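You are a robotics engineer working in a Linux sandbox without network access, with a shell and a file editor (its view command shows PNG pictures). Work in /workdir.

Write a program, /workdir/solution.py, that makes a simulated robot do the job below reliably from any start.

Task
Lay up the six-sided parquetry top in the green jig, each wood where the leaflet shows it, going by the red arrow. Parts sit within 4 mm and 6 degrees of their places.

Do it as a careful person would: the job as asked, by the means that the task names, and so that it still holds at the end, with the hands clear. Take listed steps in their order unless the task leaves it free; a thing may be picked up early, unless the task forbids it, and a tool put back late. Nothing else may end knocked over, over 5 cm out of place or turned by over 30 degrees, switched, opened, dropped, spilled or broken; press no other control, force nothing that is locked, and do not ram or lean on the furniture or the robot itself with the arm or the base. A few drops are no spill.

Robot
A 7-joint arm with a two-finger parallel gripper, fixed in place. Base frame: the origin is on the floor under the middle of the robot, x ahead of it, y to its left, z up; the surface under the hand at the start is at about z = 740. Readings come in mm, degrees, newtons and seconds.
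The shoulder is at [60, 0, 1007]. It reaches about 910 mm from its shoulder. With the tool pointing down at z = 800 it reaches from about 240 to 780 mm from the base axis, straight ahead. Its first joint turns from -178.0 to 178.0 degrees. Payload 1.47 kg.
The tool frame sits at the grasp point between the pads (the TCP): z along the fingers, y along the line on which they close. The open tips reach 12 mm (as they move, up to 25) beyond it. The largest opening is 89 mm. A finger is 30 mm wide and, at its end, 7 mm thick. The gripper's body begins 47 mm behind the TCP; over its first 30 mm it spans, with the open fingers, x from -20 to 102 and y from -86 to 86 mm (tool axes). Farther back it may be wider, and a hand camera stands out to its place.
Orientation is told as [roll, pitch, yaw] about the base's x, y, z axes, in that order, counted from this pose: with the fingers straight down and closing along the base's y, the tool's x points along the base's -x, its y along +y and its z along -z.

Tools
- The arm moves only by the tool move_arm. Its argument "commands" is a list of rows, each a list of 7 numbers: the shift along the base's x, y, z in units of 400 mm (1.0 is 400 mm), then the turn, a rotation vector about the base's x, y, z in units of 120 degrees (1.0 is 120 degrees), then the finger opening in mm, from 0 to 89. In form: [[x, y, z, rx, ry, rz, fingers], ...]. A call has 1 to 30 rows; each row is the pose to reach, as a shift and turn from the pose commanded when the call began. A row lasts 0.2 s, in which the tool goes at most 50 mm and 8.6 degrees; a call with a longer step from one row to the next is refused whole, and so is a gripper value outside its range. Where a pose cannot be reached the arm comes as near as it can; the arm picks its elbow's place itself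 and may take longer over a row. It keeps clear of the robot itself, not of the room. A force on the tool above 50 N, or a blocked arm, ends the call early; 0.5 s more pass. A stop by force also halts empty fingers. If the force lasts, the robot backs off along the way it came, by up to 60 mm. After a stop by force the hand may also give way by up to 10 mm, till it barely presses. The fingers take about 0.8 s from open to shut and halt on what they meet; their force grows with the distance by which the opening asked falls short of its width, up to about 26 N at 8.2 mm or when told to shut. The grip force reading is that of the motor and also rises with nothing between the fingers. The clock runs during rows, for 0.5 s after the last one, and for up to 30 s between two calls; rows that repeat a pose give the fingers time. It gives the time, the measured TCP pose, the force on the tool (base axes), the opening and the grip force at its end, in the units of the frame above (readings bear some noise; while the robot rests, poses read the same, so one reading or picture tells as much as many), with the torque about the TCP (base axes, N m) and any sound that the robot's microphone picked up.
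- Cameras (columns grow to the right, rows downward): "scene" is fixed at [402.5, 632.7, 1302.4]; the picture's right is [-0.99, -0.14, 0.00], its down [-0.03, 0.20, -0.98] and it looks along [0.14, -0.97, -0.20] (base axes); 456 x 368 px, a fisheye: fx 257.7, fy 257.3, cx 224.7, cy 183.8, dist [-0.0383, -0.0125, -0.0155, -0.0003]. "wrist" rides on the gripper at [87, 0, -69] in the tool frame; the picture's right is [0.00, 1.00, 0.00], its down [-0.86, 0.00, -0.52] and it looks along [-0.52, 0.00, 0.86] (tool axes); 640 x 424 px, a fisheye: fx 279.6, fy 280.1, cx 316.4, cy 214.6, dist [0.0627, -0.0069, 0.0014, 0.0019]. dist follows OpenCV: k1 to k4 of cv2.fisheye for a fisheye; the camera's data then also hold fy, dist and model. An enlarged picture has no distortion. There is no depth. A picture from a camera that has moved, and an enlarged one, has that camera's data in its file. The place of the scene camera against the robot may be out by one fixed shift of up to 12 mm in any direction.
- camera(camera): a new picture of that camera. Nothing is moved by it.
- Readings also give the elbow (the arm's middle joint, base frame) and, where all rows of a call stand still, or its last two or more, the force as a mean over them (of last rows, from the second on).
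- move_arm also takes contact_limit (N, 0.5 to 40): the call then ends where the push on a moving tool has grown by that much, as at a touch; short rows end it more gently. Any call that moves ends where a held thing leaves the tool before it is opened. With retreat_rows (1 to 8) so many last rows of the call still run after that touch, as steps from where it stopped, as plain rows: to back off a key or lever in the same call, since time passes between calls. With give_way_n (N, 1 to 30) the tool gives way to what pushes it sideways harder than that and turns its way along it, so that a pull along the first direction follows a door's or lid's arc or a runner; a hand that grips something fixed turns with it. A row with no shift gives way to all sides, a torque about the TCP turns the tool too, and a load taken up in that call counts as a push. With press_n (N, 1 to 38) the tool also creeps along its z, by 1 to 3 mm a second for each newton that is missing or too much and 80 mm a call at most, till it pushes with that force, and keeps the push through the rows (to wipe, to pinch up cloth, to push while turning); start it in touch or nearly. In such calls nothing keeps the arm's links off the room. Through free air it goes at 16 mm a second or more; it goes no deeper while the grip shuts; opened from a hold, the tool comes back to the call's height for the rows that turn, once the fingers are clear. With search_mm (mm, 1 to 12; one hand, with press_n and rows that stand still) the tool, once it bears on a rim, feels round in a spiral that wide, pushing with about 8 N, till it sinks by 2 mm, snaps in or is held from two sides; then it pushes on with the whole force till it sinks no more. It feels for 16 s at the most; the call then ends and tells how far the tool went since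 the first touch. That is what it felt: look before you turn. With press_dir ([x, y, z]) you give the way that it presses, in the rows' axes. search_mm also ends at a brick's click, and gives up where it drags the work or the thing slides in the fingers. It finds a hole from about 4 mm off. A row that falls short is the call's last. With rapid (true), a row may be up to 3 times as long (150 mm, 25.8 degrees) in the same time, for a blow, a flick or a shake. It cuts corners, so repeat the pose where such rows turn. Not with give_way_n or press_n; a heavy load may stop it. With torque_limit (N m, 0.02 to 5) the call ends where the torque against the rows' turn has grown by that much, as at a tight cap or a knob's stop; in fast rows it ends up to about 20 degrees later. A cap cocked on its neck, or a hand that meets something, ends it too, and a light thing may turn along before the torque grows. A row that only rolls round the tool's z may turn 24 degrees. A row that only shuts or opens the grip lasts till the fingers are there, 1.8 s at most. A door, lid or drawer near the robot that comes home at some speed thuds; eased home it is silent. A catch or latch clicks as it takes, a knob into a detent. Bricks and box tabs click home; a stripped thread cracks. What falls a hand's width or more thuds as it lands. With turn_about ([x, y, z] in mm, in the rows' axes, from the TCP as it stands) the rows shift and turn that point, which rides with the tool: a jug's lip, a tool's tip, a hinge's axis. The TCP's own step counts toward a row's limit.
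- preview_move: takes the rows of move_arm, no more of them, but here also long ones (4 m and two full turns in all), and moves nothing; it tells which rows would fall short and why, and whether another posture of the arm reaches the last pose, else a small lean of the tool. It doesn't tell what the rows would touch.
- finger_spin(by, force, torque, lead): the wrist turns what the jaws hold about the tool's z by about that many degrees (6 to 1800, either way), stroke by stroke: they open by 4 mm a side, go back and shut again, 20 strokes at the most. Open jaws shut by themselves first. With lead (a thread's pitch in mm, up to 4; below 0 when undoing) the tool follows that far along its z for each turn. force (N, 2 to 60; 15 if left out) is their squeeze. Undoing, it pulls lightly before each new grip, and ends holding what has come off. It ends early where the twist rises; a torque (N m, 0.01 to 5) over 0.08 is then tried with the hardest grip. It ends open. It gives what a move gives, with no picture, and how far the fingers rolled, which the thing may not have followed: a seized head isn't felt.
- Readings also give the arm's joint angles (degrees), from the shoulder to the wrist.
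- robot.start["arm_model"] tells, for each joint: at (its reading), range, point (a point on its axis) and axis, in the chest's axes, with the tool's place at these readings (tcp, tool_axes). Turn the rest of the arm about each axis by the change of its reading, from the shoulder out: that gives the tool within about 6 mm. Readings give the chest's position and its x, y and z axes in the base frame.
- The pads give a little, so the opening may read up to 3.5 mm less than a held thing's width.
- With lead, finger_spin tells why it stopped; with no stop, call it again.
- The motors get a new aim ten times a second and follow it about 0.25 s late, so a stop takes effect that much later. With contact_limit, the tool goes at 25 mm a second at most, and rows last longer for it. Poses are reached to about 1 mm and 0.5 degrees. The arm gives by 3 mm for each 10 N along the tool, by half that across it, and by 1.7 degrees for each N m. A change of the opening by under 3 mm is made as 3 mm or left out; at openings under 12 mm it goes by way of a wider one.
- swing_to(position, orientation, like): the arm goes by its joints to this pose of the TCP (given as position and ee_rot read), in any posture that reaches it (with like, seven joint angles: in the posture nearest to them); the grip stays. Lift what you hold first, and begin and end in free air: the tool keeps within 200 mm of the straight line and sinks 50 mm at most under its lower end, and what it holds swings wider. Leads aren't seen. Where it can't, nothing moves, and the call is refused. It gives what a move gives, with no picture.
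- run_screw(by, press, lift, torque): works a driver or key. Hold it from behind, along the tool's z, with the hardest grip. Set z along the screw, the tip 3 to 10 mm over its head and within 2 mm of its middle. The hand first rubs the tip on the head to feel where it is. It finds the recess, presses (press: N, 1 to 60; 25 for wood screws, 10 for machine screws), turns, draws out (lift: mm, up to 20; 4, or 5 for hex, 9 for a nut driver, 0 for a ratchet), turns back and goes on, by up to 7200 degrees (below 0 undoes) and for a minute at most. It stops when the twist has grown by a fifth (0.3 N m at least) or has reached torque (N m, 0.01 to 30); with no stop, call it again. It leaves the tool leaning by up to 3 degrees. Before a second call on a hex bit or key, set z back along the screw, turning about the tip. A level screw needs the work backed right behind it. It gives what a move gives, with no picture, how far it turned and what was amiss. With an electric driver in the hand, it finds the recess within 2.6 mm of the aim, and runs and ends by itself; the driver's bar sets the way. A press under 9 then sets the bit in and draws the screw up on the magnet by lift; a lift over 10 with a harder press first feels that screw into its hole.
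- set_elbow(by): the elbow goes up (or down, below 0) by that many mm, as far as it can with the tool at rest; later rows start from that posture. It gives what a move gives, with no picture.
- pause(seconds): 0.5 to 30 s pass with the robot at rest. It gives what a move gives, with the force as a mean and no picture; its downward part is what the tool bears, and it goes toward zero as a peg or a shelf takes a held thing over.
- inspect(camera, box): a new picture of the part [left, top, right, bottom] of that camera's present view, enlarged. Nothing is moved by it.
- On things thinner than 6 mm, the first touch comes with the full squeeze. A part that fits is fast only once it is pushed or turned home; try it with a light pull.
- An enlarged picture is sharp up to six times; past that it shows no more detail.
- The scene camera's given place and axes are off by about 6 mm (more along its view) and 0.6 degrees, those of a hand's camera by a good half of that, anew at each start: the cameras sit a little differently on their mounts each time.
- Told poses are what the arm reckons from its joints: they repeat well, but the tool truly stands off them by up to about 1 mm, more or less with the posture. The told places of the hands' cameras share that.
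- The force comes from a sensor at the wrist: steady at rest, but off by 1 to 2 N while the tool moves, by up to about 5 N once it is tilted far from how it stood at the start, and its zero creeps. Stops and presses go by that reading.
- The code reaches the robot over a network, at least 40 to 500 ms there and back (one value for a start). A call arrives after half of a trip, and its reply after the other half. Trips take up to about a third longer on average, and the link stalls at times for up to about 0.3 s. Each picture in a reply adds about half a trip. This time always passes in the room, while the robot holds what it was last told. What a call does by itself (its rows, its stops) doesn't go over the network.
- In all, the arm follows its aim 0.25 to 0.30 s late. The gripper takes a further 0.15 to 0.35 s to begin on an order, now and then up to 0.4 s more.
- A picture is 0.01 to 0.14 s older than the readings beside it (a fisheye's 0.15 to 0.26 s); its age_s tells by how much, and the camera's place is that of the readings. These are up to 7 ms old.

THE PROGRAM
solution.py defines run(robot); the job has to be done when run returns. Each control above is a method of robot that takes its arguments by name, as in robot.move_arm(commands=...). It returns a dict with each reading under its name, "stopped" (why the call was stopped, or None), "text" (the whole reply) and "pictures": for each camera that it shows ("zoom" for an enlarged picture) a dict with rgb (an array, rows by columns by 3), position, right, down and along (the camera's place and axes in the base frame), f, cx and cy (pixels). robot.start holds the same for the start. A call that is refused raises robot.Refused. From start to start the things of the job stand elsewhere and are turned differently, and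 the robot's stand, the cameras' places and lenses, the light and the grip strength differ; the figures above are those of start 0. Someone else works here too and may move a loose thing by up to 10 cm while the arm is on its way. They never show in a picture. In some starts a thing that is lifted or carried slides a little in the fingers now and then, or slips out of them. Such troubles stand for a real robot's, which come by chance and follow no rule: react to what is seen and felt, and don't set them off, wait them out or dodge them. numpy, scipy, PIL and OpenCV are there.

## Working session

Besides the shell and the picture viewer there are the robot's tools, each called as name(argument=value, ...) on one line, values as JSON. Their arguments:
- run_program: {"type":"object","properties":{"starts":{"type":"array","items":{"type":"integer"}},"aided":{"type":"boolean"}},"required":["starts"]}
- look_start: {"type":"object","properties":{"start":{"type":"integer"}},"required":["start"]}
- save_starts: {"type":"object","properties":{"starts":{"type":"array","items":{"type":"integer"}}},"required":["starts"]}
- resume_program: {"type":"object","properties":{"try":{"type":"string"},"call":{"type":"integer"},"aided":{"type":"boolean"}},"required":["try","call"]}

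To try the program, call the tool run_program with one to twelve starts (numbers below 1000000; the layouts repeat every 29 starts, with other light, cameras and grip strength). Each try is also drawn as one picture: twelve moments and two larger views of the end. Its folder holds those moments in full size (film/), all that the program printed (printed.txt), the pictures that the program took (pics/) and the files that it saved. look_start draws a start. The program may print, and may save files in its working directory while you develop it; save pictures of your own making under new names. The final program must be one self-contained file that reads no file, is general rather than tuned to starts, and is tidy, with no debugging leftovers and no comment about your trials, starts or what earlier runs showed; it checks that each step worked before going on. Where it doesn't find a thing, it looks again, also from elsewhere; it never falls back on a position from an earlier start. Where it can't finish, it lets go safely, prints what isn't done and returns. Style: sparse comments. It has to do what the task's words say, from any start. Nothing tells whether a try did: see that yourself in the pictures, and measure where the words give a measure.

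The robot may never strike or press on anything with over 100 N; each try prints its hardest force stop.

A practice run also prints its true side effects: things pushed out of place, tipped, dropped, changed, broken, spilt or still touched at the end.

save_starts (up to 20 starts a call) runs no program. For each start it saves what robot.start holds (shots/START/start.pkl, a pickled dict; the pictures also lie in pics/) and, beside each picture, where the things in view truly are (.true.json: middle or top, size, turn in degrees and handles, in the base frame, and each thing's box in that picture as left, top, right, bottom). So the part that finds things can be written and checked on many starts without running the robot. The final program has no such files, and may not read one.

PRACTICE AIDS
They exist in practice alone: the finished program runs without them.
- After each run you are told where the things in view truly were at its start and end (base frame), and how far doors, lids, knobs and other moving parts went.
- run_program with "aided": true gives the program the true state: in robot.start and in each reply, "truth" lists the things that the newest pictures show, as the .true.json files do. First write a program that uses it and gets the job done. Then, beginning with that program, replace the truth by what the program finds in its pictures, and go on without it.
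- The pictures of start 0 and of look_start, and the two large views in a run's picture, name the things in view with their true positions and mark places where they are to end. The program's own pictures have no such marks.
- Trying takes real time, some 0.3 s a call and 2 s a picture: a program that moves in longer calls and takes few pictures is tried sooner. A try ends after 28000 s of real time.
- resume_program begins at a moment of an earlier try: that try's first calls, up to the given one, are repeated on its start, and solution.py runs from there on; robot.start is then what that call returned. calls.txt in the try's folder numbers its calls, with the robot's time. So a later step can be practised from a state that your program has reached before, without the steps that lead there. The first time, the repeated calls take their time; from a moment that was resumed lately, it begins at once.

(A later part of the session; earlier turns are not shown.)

```bash
cd /workdir && cat src/60_bench.py src/70_plan.py
```

```text
# ---------------------------------------------------------------- the bench

def hand_spheres(width):
    """The fingers, the hand, its camera and the wrist as spheres (x, y, z, radius) in the tool's frame."""
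    tip, half = tip_reach(width), width / 2
    finger = [(x, out, back, 0) for x in np.linspace(-15, 15, 13)
              for out, back in ((0, 0), (3.7, 0), (7.5, 0), (0, 7), (7.5, 7), (0, 14), (7.5, 14), (0, 21), (14, 21))]
    finger += [(0, 10, 44, 20), (0, 25, 65, 22)]
    return np.array([(x, side * (half + out), tip - back, size) for side in (-1, 1) for x, out, back, size in finger]
                    + [(0, y, -100, 44) for y in (-42, 0, 42)]
                    + [(88, y, -75, 29) for y in (-20, 20)] + [(65, 0, -115, 29)]
                    + [(0, 0, z, 55) for z in (-160, -200, -250, -290)])


class Bench:
    """What is known of the jig, the leaflet and the loose parts, and the looks that tell it."""

    def __init__(self, arm):
        self.arm = arm
        self.jig = self.leaflet = None
        self.loose, self.slots, self.laid = [], [], {}
        self.table_spots = []

    @property
    def table(self):
        return raised(self.jig, -BOARD_THICK)

    def on_board(self, points, grow):
        local = apply(inverse(self.jig), points)
        x, y = local[..., 0], local[..., 1]
        return (x > BOARD_X[0] - grow) & (x < BOARD_X[1] + grow) & (abs(y) < BOARD_Y + grow)

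    def on_table(self, points):
        """Which points lie among places where something has been seen to stand."""
        corners = np.vstack([apply(self.jig, BOARD.corners), *self.table_spots])
        sides = ConvexHull(corners[:, :2]).equations
        return (points[..., :2] @ sides[:, :2].T + sides[:, 2]).max(-1) < 5

    def lies_flat(self, part):
        return slant(part.pose) < 3 and part.pose[2, 3] < self.table[2, 3] + THICK / 2 + 3

    def others(self, part=None):
        return [other for other in (*self.loose, *self.laid.values()) if other is not part]

    def gaps(self, points, parts):
        """How far the points keep from the jig, the leaflet and these parts."""
        bodies = [(solid, self.jig) for solid in (BOARD, *FENCES)] + [(LEAFLET, self.leaflet)]
        bodies += [(part.shape.sharp, part.pose) for part in parts]
        return np.min([solid.above(apply(inverse(pose), points)).max(-1) for solid, pose in bodies], axis=0)

    def room(self, pose, width, parts):
        """How far the hand keeps from the table, the jig, the leaflet and these parts."""
        spheres = hand_spheres(width)
        centres = apply(pose, spheres[:, :3])
        near = [part for part in parts if distance(part.pose, pose) < 200]
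        return float((np.minimum(self.gaps(centres, near), centres[:, 2] - self.table[2, 3]) - spheres[:, 3]).min())

    def clearance(self, pose, width):
        """How far the hand keeps from the leaflet and from the robot's own column."""
        spheres = hand_spheres(width)
        centres = apply(pose, spheres[:, :3])
        gaps = np.linalg.norm(centres[:, :2] - self.arm.shoulder[:2], axis=1) - 85
        if self.leaflet is not None:
            gaps = np.minimum(gaps, LEAFLET.above(apply(inverse(self.leaflet), centres)).max(1))
        return float((gaps - spheres[:, 3]).min())

    def route(self, goal):
        arm, start = self.arm, self.arm.aim

        def inward(pose, radius):
            moved = pose.copy()
            moved[:2, 3] = (arm.shoulder + radius * unit(arm.bearing(pose)))[:2]
            moved[2, 3] = max(start[2, 3], goal[2, 3])
            return moved

        def room(stops):
            poses = [pose for a, b in zip([start] + stops, stops) for pose in arm.line(a, b, 20)]
            return min(min(self.clearance(pose, arm.opening), arm.radius(pose) - inner) for pose in poses)

        inner = min(300, arm.radius(start), arm.radius(goal)) - 35
        wanted = min(30, self.clearance(start, arm.opening), self.clearance(goal, arm.opening)) - 2
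        straight = arm.line(start, goal, 20)
        middle = inward(straight[len(straight) // 2], 420)
        routes = [[goal], [middle, goal], [inward(start, 450), goal], [inward(goal, 450), goal],
                  [inward(start, 450), middle, inward(goal, 450), goal]]
        return next((stops for stops in routes if room(stops) >= wanted), None) or max(routes, key=room)

    def travel(self, goal, **options):
        """Goes there through free air; True on arrival."""
        return self.arm.move(*self.route(goal), **options) and self.arm.off(goal) < 5

    def find_jig(self):
        arm = self.arm
        seen = spot_jig(arm.first_view, TABLE_Z)
        for bearing in ([] if seen is None else [arm.bearing(seen)]) + [20, 55, -15, -50, 90, -85]:
            arm.swing(arm.eye_at(arm.shoulder + 520 * unit(bearing) + (0, 0, 120), bearing + 180, 18))
            self.jig = spot_jig(arm.look(), TABLE_Z)
            if self.jig is not None:
                return
        raise Trouble("the jig was not found")

    def measure_jig(self):
        """Feels the board's height, then finds the jig and the camera's mount from a round of views."""
        arm = self.arm
        facing = arm.bearing(self.jig) + 180
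        on_board = hand(self.jig[:3, 3] + (0, 0, tip_reach(22)), facing)
        arm.move(raised(on_board, 30), opening=22)
        if arm.move(raised(on_board, -20), step=3, contact_limit=2):
            raise Trouble("the jig's board was not felt")
        self.jig[2, 3] = arm.pose[2, 3] - tip_reach(22)
        arm.move(raised(on_board, 70))
        views = []
        for turn, tilt, height, back in ((0, 31, 280, 20), (0, 0, 170, 70), (-60, 0, 170, 70), (-120, 0, 170, 70),
                                         (-60, 31, 200, 20), (60, 31, 200, 20), (120, 0, 170, 70), (60, 0, 170, 70)):
            eye = self.jig[:3, 3] - back * unit(facing + turn) + (0, 0, height)
            arm.move(arm.eye_at(eye, facing + turn, tilt), opening=89, rest=1)
            views.append(arm.look(apply(self.jig, [135 * unit(a) for a in range(0, 360, 30)])))
        arm.mount, self.jig, agreement = calibrate(views, self.jig)
        dbg("calibrated", arm.mount[:3, 3], self.jig[:3, 3], yaw_of(self.jig), agreement); keep("cal", M=arm.mount, J=self.jig)
        return agreement > 0.8

    def read_leaflet(self):
        arm = self.arm
        for x, y in ((70, -80), (90, 60), (40, -200), (60, 200)):
            eye = apply(self.jig, (x, y, 270))
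            arm.move(arm.eye_at(eye, heading(eye - arm.shoulder) + 180, 50), rest=1)
            leaflet, likeness = spot_leaflet(arm.look(), self.table)
            if likeness < 0.6:
                continue
            view = arm.look(apply(leaflet @ PLAN, [260 * unit(a) for a in range(0, 360, 45)]))
            leaflet, likeness = fit_leaflet(view, leaflet)
            plan = read_plan(view, leaflet) if likeness > 0.75 else None
            dbg("leaflet", (inverse(self.jig) @ leaflet)[:3, 3], yaw_of(inverse(self.jig) @ leaflet), likeness, plan and "".join(q.kind[0] + str(round(yaw_of(q.pose) / 30) % 6) for q in plan)); keep("leaf", L=leaflet)
            if plan:
                self.leaflet, self.slots = leaflet, border_plan() + plan
                return
        raise Trouble("the leaflet could not be read")

    def update(self, view, middle, radius):
        """Brings the list of loose parts up to date round middle."""
        def open_table(points):
            card = inverse(self.leaflet)
            local = apply(inverse(self.jig), points)
            return (~self.on_board(points, -5) & ~LEAFLET.hides(apply(card, view.eye), apply(card, points))
                    & (abs(local[..., 0] - 120) < 360) & (abs(local[..., 1]) < 640))

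        def in_view(part):
            return (self.lies_flat(part) and np.linalg.norm(part.pose[:2, 3] - middle[:2]) < radius - 15
                    and open_table(part.pose[:3, 3]) and view.shows(part.surround(4)).mean() > 0.9)

        def refit(part):
            others = [other for other in self.others(part) if distance(other.pose, part.pose) < 150]
            pose, _ = adjust(part_matcher(view, part.shape, others), part.pose, FLAT, (5, 3, 2))
            return Part(part.kind, pose, fit_merit(view, part.shape, pose, others, 0.5))

        expected = [part for part in self.loose if in_view(part)]
        found = find_parts(view, middle, radius, self.table[2, 3], open_table) + [refit(part) for part in expected]
        found = distinct([part for part in found if part.merit > 0.75])
        self.loose = found + [part for part in self.loose
                              if part not in expected and not any(part.overlaps(new) for new in found)]
        self.table_spots += [part.pose[:3, 3] for part in found]

    def survey(self, round_number):
        arm = self.arm
        side = -1 if round_number % 2 else 1
        for y in np.linspace(-460, 460, 5 + round_number) * side:
            eye = apply(self.jig, (60, y, 330 - 30 * round_number))
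            out = eye - arm.shoulder
            eye[:2] -= out[:2] * max(0.0, 1 - 590 / np.linalg.norm(out[:2]))
            yaw = (yaw_of(self.jig) + heading(out)) / 2 + 90 * side
            self.travel(arm.eye_at(eye, yaw, 14), opening=89, rest=1)
            view = arm.look()
            self.update(view, view.eye, 420)
        dbg("survey", {k: sum(p.kind == k for p in self.loose) for k in ("strip",) + WOODS}, [round(arm.radius(p.pose)) for p in self.loose if p.kind == "walnut"])

    def open_slots(self):
        return [slot for slot in self.slots if slot not in self.laid]

    def missing(self):
        return Counter(slot.kind for slot in self.open_slots()) - Counter(part.kind for part in self.loose)

    def unwind(self):
        """Brings the arm back into its easy posture, high over the near edge of the table."""
        arm = self.arm
        bearing = arm.bearing(arm.pose)
        place = arm.shoulder * (1, 1, 0) + 380 * unit(bearing) + (0, 0, self.table[2, 3] + 230)
        arm.rise(40)
        self.travel(hand(place, yaw_and_lean(arm.pose)[0]))
        arm.swing(hand(place, bearing + 180))

    def look_round(self, place):
        arm = self.arm
        out = (place - arm.shoulder) * (1, 1, 0)
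        eye = arm.shoulder * (1, 1, 0) + np.clip(np.linalg.norm(out) + 30, 390, 720) * unit(heading(out))
        self.travel(arm.eye_at(eye + (0, 0, self.table[2, 3] + 270), heading(out) + 180, 20), opening=89, rest=1)
        self.update(arm.look(), place, 220)
        if self.missing():
            self.survey(0)

    def sight_jig(self, view, parts=()):
        """The jig's pose as it appears from the arm's present posture."""
        parts = [*parts, *(part for part in self.others() if distance(part.pose, self.jig) < 200)]
        jig, match = adjust(lambda pose, reach: match_fences(view, pose, reach, parts),
                            self.jig, (3, 3, 0.001, 0.001, 0.001, 0.5), (3, 2, 1.2, 0.8))
        dbg("sight", len(match.points), match.agreement(jig, 0.5))
        return jig if match.agreement(jig, 0.5) > 0.6 and apart(jig, self.jig) < 4 else self.jig

    def check_jig(self):
        arm = self.arm
        yaw = yaw_and_lean(arm.pose)[0]
        self.travel(arm.eye_at(self.jig[:3, 3] + (0, 0, 230) - 30 * unit(yaw), yaw, 15), opening=89, rest=1)
        view = arm.look(apply(self.jig, [135 * unit(a) for a in range(0, 360, 30)]))
        view.pose = self.jig @ inverse(self.sight_jig(view)) @ view.pose
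        keep("top", laid=[(self.slots.index(s), p.kind, p.pose) for s, p in self.laid.items()], pose=view.pose)
        out = []
        for slot, part in self.laid.items():
            others = [other for other in self.laid.values() if other is not part]
            pose, match = adjust(part_matcher(view, part.shape, others), part.pose, FLAT, (3, 2, 1.2))
            part.pose = pose
            d = six(inverse(self.jig @ slot.pose) @ pose); out.append(f"{part.kind[0]}{d[0]:.1f},{d[1]:.1f},{wrap(d[5], 180):.1f}:{match.agreement(pose, 1):.1f}")
        dbg("LAID", *out)


# ---------------------------------------------------------------- planning

ABOVE = 60.0
HOVER = 34.0
RAKE = 18.0

# The hand comes down against `up` to `start`, grips `across` (or only pushes, if None) and goes to `end`.
Move = namedtuple("Move", "cost part start up across opening end slot", defaults=(None, None, None))


def pinches(part, pitches, offsets, rises):
    """Ways to take a part by two parallel faces, the easiest first."""
    moves = []
    for (normal, across), side in itertools.product(part.shape.grips, (1, -1)):
        closing = side * part.pose[:3, :3] @ normal
        roll = math.degrees(math.asin(np.clip(closing[2], -1, 1)))
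        if abs(roll) > 46:
            continue
        base = level(part.pose[:3, 3], heading(closing) - 90) @ frame(turn=(roll, 0, 0))
        to_tool = frame((0, 0, tip_reach(across))) @ FLIP
        moves += [Move(abs(roll) + abs(pitch) + abs(offset) + 2 * rise, part,
                       base @ frame((offset, 0, rise), (0, pitch, 0)) @ to_tool, base[:3, 2], across)
                  for pitch, offset, rise in itertools.product(pitches, offsets, rises)]
    return sorted(moves, key=lambda move: move.cost)


def pad_area(move):
    """How much (mm²) of the worse placed pad lies on the part."""
    to_part = inverse(move.part.pose) @ move.start
    pads = [[(x, side * (move.across / 2 - 0.3), tip_reach(move.across) - back)
             for x in range(-14, 15, 4) for back in range(1, 25, 2)] for side in (-1, 1)]
    return 8 * (move.part.shape.solid.above(apply(to_part, pads)).max(-1) < 0).sum(1).min()


def cheapest(moves):
    return min(moves, key=lambda move: move.cost, default=None)


class Planner:
    """Chooses what to do with which part."""

    def __init__(self, arm, bench):
        self.arm, self.bench = arm, bench
        self.failures = []

    def effort(self, move):
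        """The move with the costs of getting there, of a strained wrist and of having failed before."""
        arm = self.arm
        away = arm.off(raised(move.start, ABOVE))
        strain = max(abs(arm.wrist(move.start)), abs(arm.wrist(move.end)), 80) - 80
        failed = sum(apart(move.start, pose) < 12 for pose in self.failures)
        return move._replace(cost=move.cost + min(away / 4, 10) + strain / 5 + arm.radius(move.start) / 40 + 15 * failed)

    def open_to(self, pose, width, parts, room):
        return (self.arm.reaches(pose) and self.arm.reaches(raised(pose, ABOVE))
                and self.bench.clearance(pose, width) > 1 and self.bench.room(pose, width, parts) > room)

    def with_opening(self, move):
        """The move with the widest useful opening that fits among the other things, or None."""
        if not self.arm.reaches(move.start) or pad_area(move) < 90:
            return None
        others = self.bench.others(move.part)
        for spare in (14, 9, 5):
            if all(self.open_to(frame(back * move.up) @ move.start, move.across + spare, others, 1.8) for back in (0, 12)):
                return move._replace(opening=move.across + spare, cost=move.cost + 2 * (14 - spare))
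        return None

    def release_height(self, end, across):
        """How far above its seat a part must be let go, so that the fingers stay off its neighbours."""
        others = list(self.bench.laid.values())
        return next((height for height in np.arange(0.5, THICK, 0.5)
                     if self.bench.room(raised(end, height), across + 4, others) > 1.3), THICK)

    def lay(self, parts, slots):
        """Straight from where it lies into a slot."""
        moves = []
        for part in parts:
            if part.kind != slots[0].kind or slant(part.pose) > 3:
                continue
            grasps = filter(None, map(self.with_opening, pinches(part, [0], (0, -6, 6, -12, 12), [0])))
            for move, slot, turn in itertools.product(grasps, slots, part.shape.turns):
                end = self.bench.jig @ slot.pose @ level((0, 0, 0), turn) @ inverse(part.pose) @ move.start
                if self.arm.reaches(end):
                    moves.append(self.effort(move._replace(end=end, slot=slot)))
        laid = list(self.bench.laid.values())
        return cheapest(move._replace(cost=move.cost + 6 * (self.bench.room(move.end, move.across + 4, laid) < 1.3))
                        for move in sorted(moves, key=lambda move: move.cost)[:60]
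                        if self.bench.clearance(move.end, move.opening) > 3)

    def shift(self, parts):
        """To a free spot within easy reach, where it lies flat."""
        moves = []
        for part in parts:
            ways = pinches(part, range(-50, 51, 10), (0, -8, 8, -16, 16, -26, 26, -36, 36), (0, 3, 6, 10, 16))
            grasps = itertools.islice(filter(None, map(self.with_opening, ways)), 6)
            moves += [self.effort(move) for move in map(self.with_spot, grasps) if move]
        return cheapest(moves)

    def with_spot(self, move):
        """The move with an end at which the part can be let go on the table, or None."""
        arm, bench, part = self.arm, self.bench, move.part
        others = bench.others(part)
        spots = grid(*[np.arange(-640, 641, 20.0)] * 2).reshape(-1, 3)
        spots = spots[abs(np.linalg.norm(spots, axis=1) - 480) < 150] + (*arm.shoulder[:2], bench.table[2, 3] + 4)
        spots = spots[bench.on_table(spots)]
        crowding = np.maximum(part.shape.outline.max() + 25 - bench.gaps(spots, others), 0)
        spots = spots[np.argsort(np.linalg.norm(spots - part.pose[:3, 3], axis=1) + 30 * crowding)]
        # A part that stands on its side is leant over so far that it falls flat.
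        face = part.pose[:3, 2] * math.copysign(1, part.pose[2, 2])
        axis = np.cross(face, (0, 0, 1))
        flatten = frame(turn=axis / (np.linalg.norm(axis) + 1e-9) * min(slant(part.pose), 52))
        tool = flatten @ frame(-part.pose[:3, 3]) @ move.start
        spheres = hand_spheres(move.opening)
        lowest = min(apply(flatten, part.corners() - part.pose[:3, 3])[:, 2].min(),
                     (apply(tool, spheres[:, :3])[:, 2] - spheres[:, 3]).min() - 1.5)
        for spot in spots[:40:4]:
            for turn in sorted(range(-180, 180, 20), key=abs):
                end = level((*spot[:2], bench.table[2, 3] - lowest), turn) @ tool
                if (self.open_to(end, move.opening, others, 1) and (part.shape is LOZENGE or abs(arm.wrist(end)) > 30)
                        and all(map(arm.reaches, arm.line(raised(move.start, 45), raised(end, 45), 30)))):
                    return move._replace(end=end, slot=None)
        return None

    def rake(self, parts):
        """Pushed along the table, where it is too far, too near or too hemmed in to be gripped."""
        moves = []
        for part, turn in itertools.product(parts, range(0, 360, 15)):
            way = unit(self.arm.bearing(part.pose) + turn)
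            cost, length = self.rake_length(part, way)
            if length:
                moves += itertools.islice(self.rakes(part, way, cost, length), 2)
        return cheapest(map(self.effort, moves))

    def rakes(self, part, way, cost, length):
        offsets = (0, -12, 12, -28, 28, -40, 40) if part.shape is STRIP else (0, -10, 10)
        for offset, tilt, yaw in itertools.product(offsets, (0, 20, -20, 32, 44, 54), (0, 180)):
            start = hand((0, 0, 0), heading(way) + yaw, tilt)
            start[:3, 3] = apply(part.pose, (offset, 0, 0)) - tip_reach(RAKE) * start[:3, 2]
            if not self.arm.reaches(start):
                continue
            start = self.behind(part, way, start)
            # Pushed near its end, a strip only swings round.
            end = frame((length + 5 if abs(offset) < 15 else min(length, 70)) * way) @ start
            if (self.open_to(start, RAKE, self.bench.others(), 2)
                    and all(self.open_to(between(start, end, share), RAKE, [], 2) for share in (0.3, 0.6, 1))):
                yield Move(cost + abs(tilt) / 3 + abs(offset), part, start, np.array([0, 0, 1.0]), None, RAKE, end)

    def rake_length(self, part, way):
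        bench, options = self.bench, [(math.inf, 0)]
        others, struck = bench.others(part), 0
        for length in range(10, 190, 10):
            moved = frame(length * way) @ part.pose
            rim = apply(moved, part.shape.solid.points) * (1, 1, 0) + (0, 0, bench.table[2, 3] + 4)
            if bench.gaps(rim, []).min() < min(length / 10 - 2, 8) or not bench.on_table(moved[:3, 3]):
                break
            gap = bench.gaps(rim, others).min()
            struck += gap < 0
            strain = max(abs(self.arm.radius(moved) - 480) - 210, 0)
            if length >= 40:
                options.append((length / 10 + 5 * struck + np.clip(16 - gap, 0, 16) + strain, length))
        return min(options)

    def behind(self, part, way, pose):
        """The pose, moved so that the finger tips stand just behind the part."""
        tips = hand_spheres(RAKE)
        tips = tips[tips[:, 3] == 0, :3]
        pose = raised(pose, self.bench.table[2, 3] + 5 + slant(pose) / 7 - apply(pose, tips)[:, 2].min())
        while part.shape.sharp.above(apply(inverse(part.pose) @ pose, tips)).max(-1).min() < 3:
            pose[:3, 3] -= way
        return pose
```

```bash
cd /workdir && cat src/80_job.py dev/rec.py dev/load.py dev/v1.py build.sh lg.sh
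```

```text
# ---------------------------------------------------------------- the job

class Job:
    def __init__(self, robot):
        self.arm = Arm(robot)
        self.bench = Bench(self.arm)
        self.planner = Planner(self.arm, self.bench)

    def prepare(self):
        bench = self.bench
        bench.find_jig()
        if not (bench.measure_jig() or bench.measure_jig()):
            raise Trouble("the jig could not be measured")
        bench.read_leaflet()
        for round_number in range(3):
            bench.survey(round_number)
            if not bench.missing():
                return

    def lay_up(self):
        bench, troubles = self.bench, 0
        for _ in range(80):
            if not bench.open_slots():
                return
            move = self.choose()
            try:
                self.carry_out(move)
            except Trouble as trouble:
                dbg("TROUBLE", trouble)
                troubles += 1
                if troubles > 12:
                    raise
                self.planner.failures.append(move.start)
                place = self.arm.pose[:3, 3]
                self.let_go()
                bench.look_round(place)

    def plan(self):
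        bench, planner = self.bench, self.planner
        slots = bench.open_slots()
        slots = [slot for slot in slots if slot.kind == slots[0].kind]
        for parts in ([part for part in bench.loose if not bench.lies_flat(part)],
                      [part for part in bench.loose if part.kind == slots[0].kind]):
            move = planner.lay(parts, slots) or planner.shift(parts) or planner.rake(filter(bench.lies_flat, parts))
            if move:
                return move
        raise Trouble(f"no {slots[0].kind} can be got at")

    def choose(self):
        """Goes over the next part and returns the move that a fresh look at it bears out."""
        arm, bench = self.arm, self.bench
        move = self.plan()
        for _ in range(8):
            above = raised(move.start, ABOVE)
            opening = 80 if bench.clearance(above, 80) > 3 else move.opening
            if not bench.travel(above, opening=opening, rest=1):
                self.planner.failures.append(move.start)
                bench.unwind()
            elif not bench.lies_flat(move.part):
                return move
            else:
                bench.update(arm.look(), move.part.pose[:3, 3], 130)
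                if bench.missing():
                    bench.look_round(move.part.pose[:3, 3])
            move = self.plan()
            if arm.off(raised(move.start, ABOVE)) < 20:
                return move
        raise Trouble("the parts are not where they seem to be")

    def carry_out(self, move):
        dbg("MOVE", move.part.kind, "lay" if move.slot else "shift" if move.across else "rake", round(move.cost), six(move.part.pose), "r", round(self.arm.radius(move.part.pose)), "lean", slant(move.start), "open", move.opening)
        self.reach_down(move)
        if move.across is None:
            self.rake(move)
        elif move.slot is None:
            self.pick_up(move)
            self.set_down(move)
        else:
            self.pick_up(move)
            self.lay(move)

    def reach_down(self, move):
        arm = self.arm
        arm.move(frame(28 * move.up) @ move.start, step=15, opening=move.opening, rest=1)
        arm.move(move.start, step=5, contact_limit=4)
        if arm.off(move.start) > 3:
            raise Trouble("the fingers met something on the way down")

    def rake(self, move):
        self.bench.loose.remove(move.part)
        self.arm.move(move.end, step=7, contact_limit=8)
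        back = move.start[:3, 3] - move.end[:3, 3]
        self.arm.move(frame(6 * back / np.linalg.norm(back)) @ self.arm.aim)
        self.arm.rise(ABOVE)
        self.bench.look_round(self.arm.pose[:3, 3])

    def pick_up(self, move):
        arm = self.arm
        arm.grip(0)
        if abs(arm.width - move.across) > 3:
            raise Trouble("the grip missed")
        self.bench.loose.remove(move.part)
        lift = max(self.bench.jig[2, 3] + HOVER + 4 - move.part.corners()[:, 2].min(), 16)
        self.carry(arm.move(frame(8 * move.up) @ arm.aim, raised(arm.aim, lift), step=20), move)

    def carry(self, arrived, move):
        if self.arm.width < move.across - 4:
            raise Trouble(f"a {move.part.kind} slipped out of the fingers")
        if not arrived:
            raise Trouble("the arm was stopped on its way")

    def set_down(self, move):
        arm, bench = self.arm, self.bench
        self.carry(bench.travel(raised(move.end, HOVER + BOARD_THICK + 4), step=30), move)
        self.carry(arm.move(raised(move.end, 26), step=20), move)
        arm.move(raised(move.end, -1), step=4, contact_limit=3)
        arm.grip(move.opening)
        arm.rise(ABOVE)
        bench.look_round((move.end @ inverse(move.start) @ move.part.pose)[:3, 3])

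    def held_pose(self, shape, expected):
        """Where the part truly sits in the fingers, or None."""
        view = self.arm.look(apply(expected, shape.ring(12, 0)))
        keep("held", P=expected, kind="strip" if shape is STRIP else "maple")
        tool = self.arm.pose
        for slide, sink, pitch in ((0, 0, 0), (0, 4, 0), (6, 0, 0), (-6, 0, 0), (0, 2, 10), (0, 2, -10)):
            pivot = tool @ frame((0, 0, 20))
            pose = pivot @ frame((slide, 0, sink), (0, pitch, 0)) @ inverse(pivot) @ expected
            pose, _ = adjust(part_matcher(view, shape), pose, (5, 5, 0.5, 0.3, 0.3, 5), (4, 3, 2))
            pose, match = adjust(bevel_matcher(view, shape), pose, [5] * 6, (1.5, 1.0, 0.7, 0.5, 0.4, 0.3))
            dbg("held", six(inverse(tool) @ pose @ inverse(expected) @ tool), match.agreement(pose, 0.2))
            if match.agreement(pose, 0.2) > 0.72:
                return pose
        return None

    def lay(self, move):
        arm, bench, shape = self.arm, self.bench, move.part.shape
        held = inverse(move.start) @ move.part.pose
        seat = inverse(bench.jig) @ move.end @ held
        self.carry(bench.travel(raised(move.end, HOVER + 8), step=30), move)
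        nudge = np.zeros(3)
        for _ in range(5):
            self.carry(arm.move(raised(bench.jig @ seat @ inverse(held), HOVER), step=10, rest=1), move)
            pose = self.held_pose(shape, arm.pose @ held)
            if pose is None:
                break
            held = inverse(arm.pose) @ pose
            jig = bench.sight_jig(arm.look(), [move.part.at(pose)])
            keep("hover", P=pose, kind=move.part.kind)
            end = frame(nudge) @ jig @ seat @ inverse(held)
            height = self.planner.release_height(bench.jig @ seat @ inverse(held), move.across)
            if height > 16:
                break
            self.carry(arm.move(raised(end, THICK + 8), raised(end, THICK + 2), step=4), move)
            dbg("err", (arm.pose @ held - end @ held)[:2, 3], turn_between(end, arm.pose), "jig", (jig - bench.jig)[:2, 3], "low", height)
            arm.move(raised(end, THICK), raised(end, height), step=2, contact_limit=10)
            self.carry(True, move)
            left = (arm.pose @ held - end @ held)[2, 3]
            dbg("in", (arm.pose @ held - end @ held)[:3, 3], turn_between(end, arm.pose), arm.force, arm.torque)
            if left < height + 2.5:
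                if shape is STRIP:
                    arm.move(frame(-1.2 * (jig @ seat)[:3, 1]) @ arm.aim, step=0.6, contact_limit=3)
                arm.grip(move.across + 4)
                self.press_home(move.part.at(bench.jig @ seat), move.slot)
                return
        self.carry(arm.rise(20), move)
        aside = self.planner.with_spot(move._replace(part=move.part.at(arm.pose @ held), start=arm.pose))
        if aside is None:
            raise Trouble("there is no room to put the part down")
        self.set_down(aside)
        bench.check_jig()

    def press_home(self, part, slot):
        arm, bench = self.arm, self.bench
        flush = hand(part.pose[:3, 3] + (0, 0, THICK / 2 + tip_reach(0)), yaw_and_lean(arm.pose)[0])
        arm.rise(flush[2, 3] + 20 - arm.pose[2, 3])
        arm.move(raised(flush, 18), opening=0, rest=2)
        arm.move(raised(flush, -4), step=3, contact_limit=4)
        dbg("seat", arm.pose[2, 3] - flush[2, 3])
        if arm.pose[2, 3] > flush[2, 3] + 1:
            arm.move(raised(flush, -6), step=2, contact_limit=16)
            dbg("seat2", arm.pose[2, 3] - flush[2, 3])
        proud = arm.pose[2, 3] - flush[2, 3]
        arm.rise(40)
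        if abs(proud) > 1.5:
            raise Trouble(f"a {part.kind} did not seat")
        bench.laid[slot] = part
        bench.check_jig()

    def let_go(self):
        arm = self.arm
        if arm.opening == 0 and arm.width > 5:
            arm.move(raised(arm.aim, self.bench.table[2, 3] + 28 - arm.aim[2, 3]), step=5, contact_limit=3)
            arm.grip(min(arm.width + 8, 89))
        arm.rise(ABOVE)


def run(robot):
    job = Job(robot)
    try:
        job.prepare()
        job.lay_up()
    except (Trouble, robot.Refused) as trouble:
        print(f"Stopped: {trouble}.")


import pickle as _pk, time as _time
class _Rec:
    def __init__(s, robot):
        s.r=robot; s.start=robot.start; s.Refused=robot.Refused; s.n=0
        s.f=open('log.txt','w'); s.p=open('calls.pkl','wb'); _pk.dump(('start',{},robot.start),s.p)
    def __getattr__(s,name):
        def call(**k):
            s.n+=1
            try: r=getattr(s.r,name)(**k)
            except s.Refused as e:
                dbg('REFUSED',name,e); _pk.dump((name,k,str(e)),s.p); raise
            q=dict(r); q['pictures']={c:dict(p,rgb=cv2.imencode('.jpg',p['rgb'],[cv2.IMWRITE_JPEG_QUALITY,97,cv2.IMWRITE_JPEG_SAMPLING_FACTOR,cv2.IMWRITE_JPEG_SAMPLING_FACTOR_444])[1]) for c,p in r.get('pictures',{}).items()}
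            _pk.dump((name,k,q),s.p); s.p.flush()
            if 'position' in r:
                print('   ',s.n,name,len(k.get('commands',[])),{a:b for a,b in k.items() if a not in('commands','position','orientation','like')} or '',r['time_s'],r['position'],r['ee_rot'],'F',r['wrist_force'],'T',r['torque'],'w',r['gripper_width'],r['grasp_force'],'q',[round(v) for v in r['joint angles']],(r['stopped'] or '')[:110],file=s.f,flush=True)
            else: print('   ',s.n,name,k.get('box',''),r['text'][:200] if name=='preview_move' else '',file=s.f,flush=True)
            return r
        return call
def dbg(*a):
    print(f'#{_R.n}',*[np.round(x,2).tolist() if isinstance(x,(np.ndarray,float,np.floating)) else x for x in a],file=_R.f,flush=True)
def six(T): return np.r_[T[:3,3],turn_between(np.eye(4),T)]
def keep(tag,**k):
    _pk.dump(('keep',dict(k,tag=tag,n=_R.n),None),_R.p)
_run=run
def run(robot):
    global _R
    _R=_Rec(robot); t=_time.time()
    _run(_R)
    _R.p.flush()
    dbg('END real',_time.time()-t,'cpu',_time.process_time())
from scipy.optimize import least_squares
import glob,pickle,json,sys,time
for _f in sorted(glob.glob('/workdir/src/*.py')): exec(compile(open(_f).read(),_f,'exec'))
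np.set_printoptions(suppress=True,precision=2,linewidth=170)
def tp(r):
    T=frame(r['position']);T[:3,:3]=Rotation.from_euler('xyz',r['ee_rot'],degrees=True).as_matrix()@np.diag([-1.,1,-1]);return T
def start_view(i):
    s=pickle.load(open(f'/workdir/shots/{i}/start.pkl','rb'))
    return View(s['pictures']['wrist'],tp(s),s['gripper_width'],inverse(tp(s))@camera_pose(s['pictures']['wrist']),np.eye(4))
def truth(i):
    T={}
    for c in ['scene','wrist']:
        for t in json.load(open(f'/workdir/shots/{i%29}/pics/000_{c}.true.json'))['things']: T[(t['name'],tuple(t['centre']))]=t
    return list(T.values())
def tile(ims,n,path='/tmp/a.png',scale=1):
    h=max(i.shape[0] for i in ims);w=max(i.shape[1] for i in ims)
    ims=[np.pad(np.clip(i,0,255).astype('u1'),((0,h-i.shape[0]),(0,w-i.shape[1]),(0,0))) for i in ims]
    while len(ims)%n: ims.append(ims[0]*0)
    im=np.vstack([np.hstack(ims[i:i+n]) for i in range(0,len(ims),n)])[:,:,::-1]
    cv2.imwrite(path,cv2.resize(im,None,fx=scale,fy=scale,interpolation=cv2.INTER_AREA if scale<1 else cv2.INTER_CUBIC))
def load(run):
    out=[];f=open(f'/workdir/runs/{run}/calls.pkl','rb');n=0;views={};last=None;v=None
    while True:
        try: name,k,r=pickle.load(f)
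        except EOFError: break
        if name=='keep': k['view']=v;out.append(k);continue
        if name!='start': n+=1
        if isinstance(r,str): continue
        if 'position' in r: last=r
        for c,p in r.get('pictures',{}).items():
            if c=='scene': continue
            if name!='start': p=dict(p,rgb=cv2.imdecode(p['rgb'],1))
            else: T0=inverse(tp(r))@camera_pose(p)
            v=Lazy(p,last,r.get('truth'));v.T0=T0;views[n]=v
    return out,views
class Lazy:
    def __init__(s,p,last,truth): s.p,s.last,s.truth=p,last,truth
    def __call__(s,mount=np.eye(4)): return View(s.p,tp(s.last),s.last['gripper_width'],s.T0,mount)
def dbg(*a): print(*[np.round(x,2).tolist() if isinstance(x,(np.ndarray,float,np.floating)) else x for x in a])
def six(T): return np.r_[T[:3,3],turn_between(np.eye(4),T)]
def keep(*a,**k): pass
def draw(v,ms=(),k=1):
    im=np.ascontiguousarray(cv2.resize(v.rgb,None,fx=k,fy=k).clip(0,255).astype('u1'))
    for m,pose in ms:
        for a,b,w in zip(v.project(apply(pose,m.points)),m.found,m.weight):
            cv2.circle(im,tuple(int(round(((x+.5)*k-.5)*8)) for x in b),9,(255,0,0) if w>.15 else (255,0,255),-1,cv2.LINE_AA,3)
            cv2.circle(im,tuple(int(round(((x+.5)*k-.5)*8)) for x in a),6,(0,255,0),-1,cv2.LINE_AA,3)
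    return im
exec(open('/workdir/dev/load.py').read())
ims=[]
for a in sys.argv[2:]:
    r,ns=a.split(':');K,V=load(r)
    for n in ns.split(','): ims.append(V[int(n)]().rgb)
tile(ims,int(sys.argv[1]))
#!/bin/sh
cd /workdir && cat src/*.py $@ dev/rec.py > solution.py && python3 -m py_compile solution.py
#!/bin/sh
# lg.sh run from to
awk -v a=$2 -v b=$3 '{n=$1; sub(/#/,"",n); if (n+0>=a && n+0<=b) print}' /workdir/runs/$1/log.txt | sed -E "s/\[//g;s/\]//g;s/, / /g;s/ q .*stopped in/ STOP/;s/ q [-0-9 ]*$//;s/move_arm/m/;s/'contact_limit'/cl/;s/: the force on the tool changed.*//;s/^ +//" | cut -c1-${4:-170}
```

```bash
cd /workdir && ls runs && ./lg.sh 010_start19 235 265 && grep -E "LAID|MOVE|low" runs/010_start20/log.txt | cut -c1-330 | awk 'NR<=60' | grep -E "MOVE|low"
```

```text
003_start1
004_start14
006_start14
007_start1
007_start13
007_start16
007_start19
007_start25
008_start20
009_start20
010_start19
010_start20
010_start21
010_start4
235 inspect 249 159 404 336 
#235 held -0.16 0.34 -0.71 0.2 0.11 0.13 0.83
236 camera  
#236 sight 126 1.0
237 m 4  387.0 575.1 138.9 805.1 0.4 0.1 120.2 F -0.2 -0.4 -0.1 T 0.04 -0.02 -0.01 w 38.5 27.8
#237 err -0.11 -0.13 -0.29 0.07 0.18 jig 0.22 -0.08 low 0.5
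238 m 12 {cl: 10} 390.1 575.1 138.6 783.2 -0.1 0.0 119.7 F 0.2 -0.5 0.1 T 0.05 0.04 0.0 w 38.5 27.1
#238 in 0.05 -0.29 0.46 0.05 -0.31 -0.32 0.2 -0.5 0.1 0.05 0.04 0.0
239 m 2  391.5 575.1 138.6 783.2 0.0 0.0 119.7 F 0.0 -0.6 0.0 T 0.09 0.02 0.0 w 42.5 0.2
240 m 2  392.6 574.5 139.3 813.3 0.0 0.0 119.7 F -0.2 -0.6 0.1 T 0.08 -0.03 0.0 w 42.5 0.0
241 m 3  393.8 575.0 139.3 811.5 -0.1 0.0 119.7 F -0.2 -0.6 -0.1 T 0.09 -0.01 0.0 w 0.0 17.0
242 m 8 {cl: 4} 396.2 575.2 138.9 793.2 -0.1 0.0 119.7 F 0.0 -0.5 -0.2 T 0.07 0.01 0.0 w 0.0 17.4 STOP row 8
#242 seat -0.1
243 m 2  397.3 574.2 138.7 833.1 -0.1 0.0 119.7 F 0.1 -0.8 -0.3 T 0.11 0.04 0.0 w 0.0 17.4
244 m 4  398.7 555.5 130.8 886.5 0.2 15.0 119.8 F 0.1 -0.3 -0.1 T 0.03 0.02 0.0 w 88.8 0.1
245 inspect 166 10 466 311 
#245 sight 268 1.0
#245 LAID s0.1,-0.5,-0.0:1.0 s0.0,-0.7,-0.0:1.0 s-0.6,-0.6,-0.2:1.0 s-0.6,-0.6,-0.1:1.0 s0.3,-0.2,0.0:1.0 s0.6,-0.3,0.0:1.0 m-1.0,0.1,-0.0:1.0 m-0.3,0.1,-0.4:1.0
246 m 11  402.0 504.3 446.4 833.8 0.2 0.0 -176.6 F -0.1 -0.7 -0.2 T 0.1 0.01 0.0 w 80.0 0.2
247 camera  
#247 MOVE maple lay 22 504.25 446.71 750.1 -0.0 -0.0 33.51 r 630 lean 0.0 open 52.4
248 m 4  403.9 503.8 446.6 802.7 0.2 0.1 -176.2 F -0.1 -0.6 -0.1 T 0.08 -0.01 0.01 w 52.0 0.1
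249 m 6 {cl: 4} 405.7 504.9 446.8 774.6 -0.2 -0.3 -176.7 F -0.2 -0.6 0.0 T 0.08 -0.01 0.01 w 52.0 0.0
250 m 2  407.4 504.9 446.7 774.5 -0.2 -0.3 -176.7 F -0.1 -0.5 0.1 T 0.07 -0.02 0.0 w 38.5 28.2
251 m 3  408.6 504.6 446.3 821.2 -0.2 -0.3 -176.7 F -0.1 -0.6 -0.4 T 0.08 -0.01 -0.01 w 38.5 27.8
252 m 12  411.7 506.5 100.8 826.0 -0.2 0.0 -120.0 F -0.1 -0.2 -0.4 T 0.03 0.01 0.0 w 38.5 28.4
253 m 2  412.8 507.3 100.5 817.5 -0.2 0.0 -120.1 F -0.2 -0.4 -0.2 T 0.07 -0.01 0.0 w 38.5 28.0
254 inspect 237 159 392 335 
#254 held 0.22 0.14 -0.43 -0.32 0.18 0.2 0.89
255 camera  
#255 sight 110 1.0
256 m 4  414.6 506.7 100.0 805.0 -0.1 0.0 -119.6 F -0.3 -0.6 -0.1 T 0.08 -0.02 0.0 w 38.5 27.5
#256 err -0.13 -0.08 0.05 -0.28 0.34 jig 0.17 0.07 low 10.5
257 m 6 {cl: 10} 416.5 507.4 99.9 793.1 -0.1 0.0 -120.1 F 0.1 -0.8 0.3 T 0.1 -0.01 0.01 w 38.5 28.6
#257 in 0.57 -0.18 10.08 0.04 -0.28 -0.16 0.1 -0.8 0.3 0.1 -0.01 0.01
258 m 2  417.8 507.3 99.9 793.0 -0.1 0.0 -120.1 F -0.2 -0.7 -0.1 T 0.1 -0.02 0.0 w 42.5 0.2
259 m 1  418.6 506.8 100.0 813.4 -0.1 0.0 -120.1 F -0.2 -0.5 0.1 T 0.08 -0.02 0.01 w 42.5 0.1
260 m 3  419.9 507.1 100.2 811.0 -0.1 0.0 -120.1 F -0.1 -0.5 0.0 T 0.06 -0.02 -0.01 w 0.0 22.4
261 m 8 {cl: 4} 422.2 507.3 100.4 793.2 -0.1 0.0 -120.1 F -0.3 -0.8 0.4 T 0.1 -0.01 -0.01 w 0.0 22.3 STOP row 8
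#261 seat -0.1
262 m 2  423.3 506.6 99.6 833.1 -0.1 0.0 -120.1 F -0.3 -0.7 -0.1 T 0.1 -0.03 0.0 w 0.0 22.4
263 m 4  424.8 558.3 67.6 886.2 0.0 14.7 -120.1 F -0.6 -0.4 -0.1 T 0.04 -0.07 -0.03 w 88.8 0.0
264 inspect 165 9 466 310 
#264 sight 268 1.0
#264 LAID s0.1,-0.4,0.0:1.0 s0.0,-0.4,0.0:1.0 s1.6,-0.6,-0.2:0.9 s-0.7,-0.5,0.1:1.0 s0.3,-0.2,0.0:1.0 s0.6,-0.3,0.0:1.0 m-0.8,-0.0,0.3:1.0 m0.0,0.3,-0.1:1.0 m0.1,-0.9,0.1
265 m 14  428.6 780.7 92.7 834.2 0.0 9.9 147.5 F -0.3 -0.2 -0.3 T 0.03 -0.04 0.0 w 80.0 0.1
#36 MOVE strip lay 13 [322.01, 412.96, 749.8, -0.0, -0.0, -157.41] r 489 lean 0.0 open 35.5
#45 err [0.39, -0.2] [-0.01, -0.08, -0.13] jig [0.44, 0.56] low 0.5
#56 MOVE strip lay 13 [521.95, -183.48, 749.8, -0.0, -0.0, -88.02] r 497 lean 0.0 open 35.5
#65 err [-0.67, -0.11] [-0.17, 0.23, -0.18] jig [1.27, -0.53] low 0.5
#76 MOVE strip lay 16 [578.45, 140.27, 749.8, -0.0, 0.0, 105.91] r 537 lean 0.0 open 35.5
#85 err [0.1, 0.21] [-0.38, -0.16, -0.19] jig [-0.34, -0.28] low 0.5
#96 MOVE strip lay 16 [632.26, -213.42, 749.8, 0.0, -0.0, 62.43] r 611 lean 0.0 open 35.5
#105 err [0.09, -0.16] [-0.12, -0.29, 0.04] jig [0.7, 0.1] low 0.5
#116 MOVE strip lay 17 [632.0, 6.21, 749.8, -0.0, -0.0, -90.62] r 572 lean 0.0 open 35.5
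#125 err [0.25, 0.17] [0.12, 0.13, -0.07] jig [0.27, -1.26] low 0.5
#136 MOVE strip lay 17 [652.51, 283.39, 749.8, -0.0, 0.0, 105.66] r 657 lean 0.0 open 35.5
#145 err [-0.09, 0.22] [-0.09, -0.06, -0.12] jig [0.14, 0.45] low 0.5
#156 MOVE maple lay 10 [258.3, -327.07, 749.8, -0.0, -0.0, 131.59] r 382 lean 0.0 open 52.4
#165 err [0.36, 0.06] [-0.08, -0.17, 0.05] jig [0.51, 0.12] low 0.5
#175 MOVE maple lay 10 [341.44, 265.77, 749.8, -0.0, 0.0, 18.75] r 387 lean 0.0 open 52.4
#184 err [-0.03, 0.4] [0.26, -0.24, -0.12] jig [-0.29, -0.3] low 0.5
#194 MOVE maple lay 19 [436.73, 359.88, 749.8, -0.0, -0.0, 93.71] r 521 lean 0.0 open 52.4
#203 err [0.16, -0.3] [0.01, -0.18, -0.13] jig [-0.48, -0.03] low 10.5
#213 MOVE maple lay 20 [531.19, 280.71, 749.8, -0.0, 0.0, 38.67] r 548 lean 0.0 open 52.4
#222 err [-0.08, -0.19] [0.11, -0.07, -0.12] jig [0.63, -0.56] low 10.0
#232 MOVE cherry lay 13 [282.17, -179.46, 749.8, -0.0, -0.0, 99.41] r 286 lean 0.0 open 52.4
#241 err [-0.06, 0.08] [0.01, -0.12, -0.18] jig [0.46, 0.04] low 11.0
#251 MOVE cherry lay 16 [409.55, 182.74, 749.8, -0.0, -0.0, 9.62] r 394 lean 0.0 open 52.4
#260 err [0.17, -0.17] [0.1, 0.07, -0.14] jig [0.22, 0.1] low 10.5
#270 MOVE cherry lay 19 [468.22, -315.04, 749.8, -0.0, -0.0, 10.75] r 516 lean 0.0 open 52.4
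#279 err [-0.0, 0.59] [-0.13, 0.09, -0.24] jig [0.27, -0.25] low 11.0
#289 MOVE cherry lay 22 [575.81, -354.7, 749.8, 0.0, -0.0, 101.81] r 626 lean 0.0 open 52.4
#298 err [0.13, -0.64] [-0.12, 0.08, -0.11] jig [-0.26, -0.67] low 10.0
#308 MOVE walnut lay 13 [248.57, 213.47, 749.8, -0.0, -0.0, 71.45] r 285 lean 0.0 open 52.4
#317 err [-0.03, -0.13] [0.24, -0.0, 0.17] jig [0.34, 0.06] low 10.5
#327 MOVE walnut lay 16 [391.48, -219.8, 749.8, -0.0, -0.0, 68.99] r 398 lean 0.0 open 52.4
#336 err [0.07, -0.43] [0.07, 0.08, -0.16] jig [0.81, 0.09] low 10.5
#346 MOVE walnut lay 21 [427.74, -454.52, 749.8, -0.0, -0.0, 33.38] r 585 lean 0.0 open 52.4
#355 err [0.14, -0.65] [-0.19, -0.23, 0.1] jig [-0.15, -0.01] low 10.5
#365 MOVE walnut lay 22 [513.84, 435.48, 749.8, -0.0, -0.0, 73.09] r 629 lean 0.0 open 52.4
#374 err [0.64, -0.23] [0.28, -0.18, 0.17] jig [-0.01, -0.46] low 11.0
```

```bash
cd /workdir && python3 dev/v1.py 2 010_start19:264,315 010_start4:242 010_start20:382 && python3 -c "
import cv2; print(cv2.imread('/tmp/a.png').shape)"
```

```text
(1280, 1280, 3)
```

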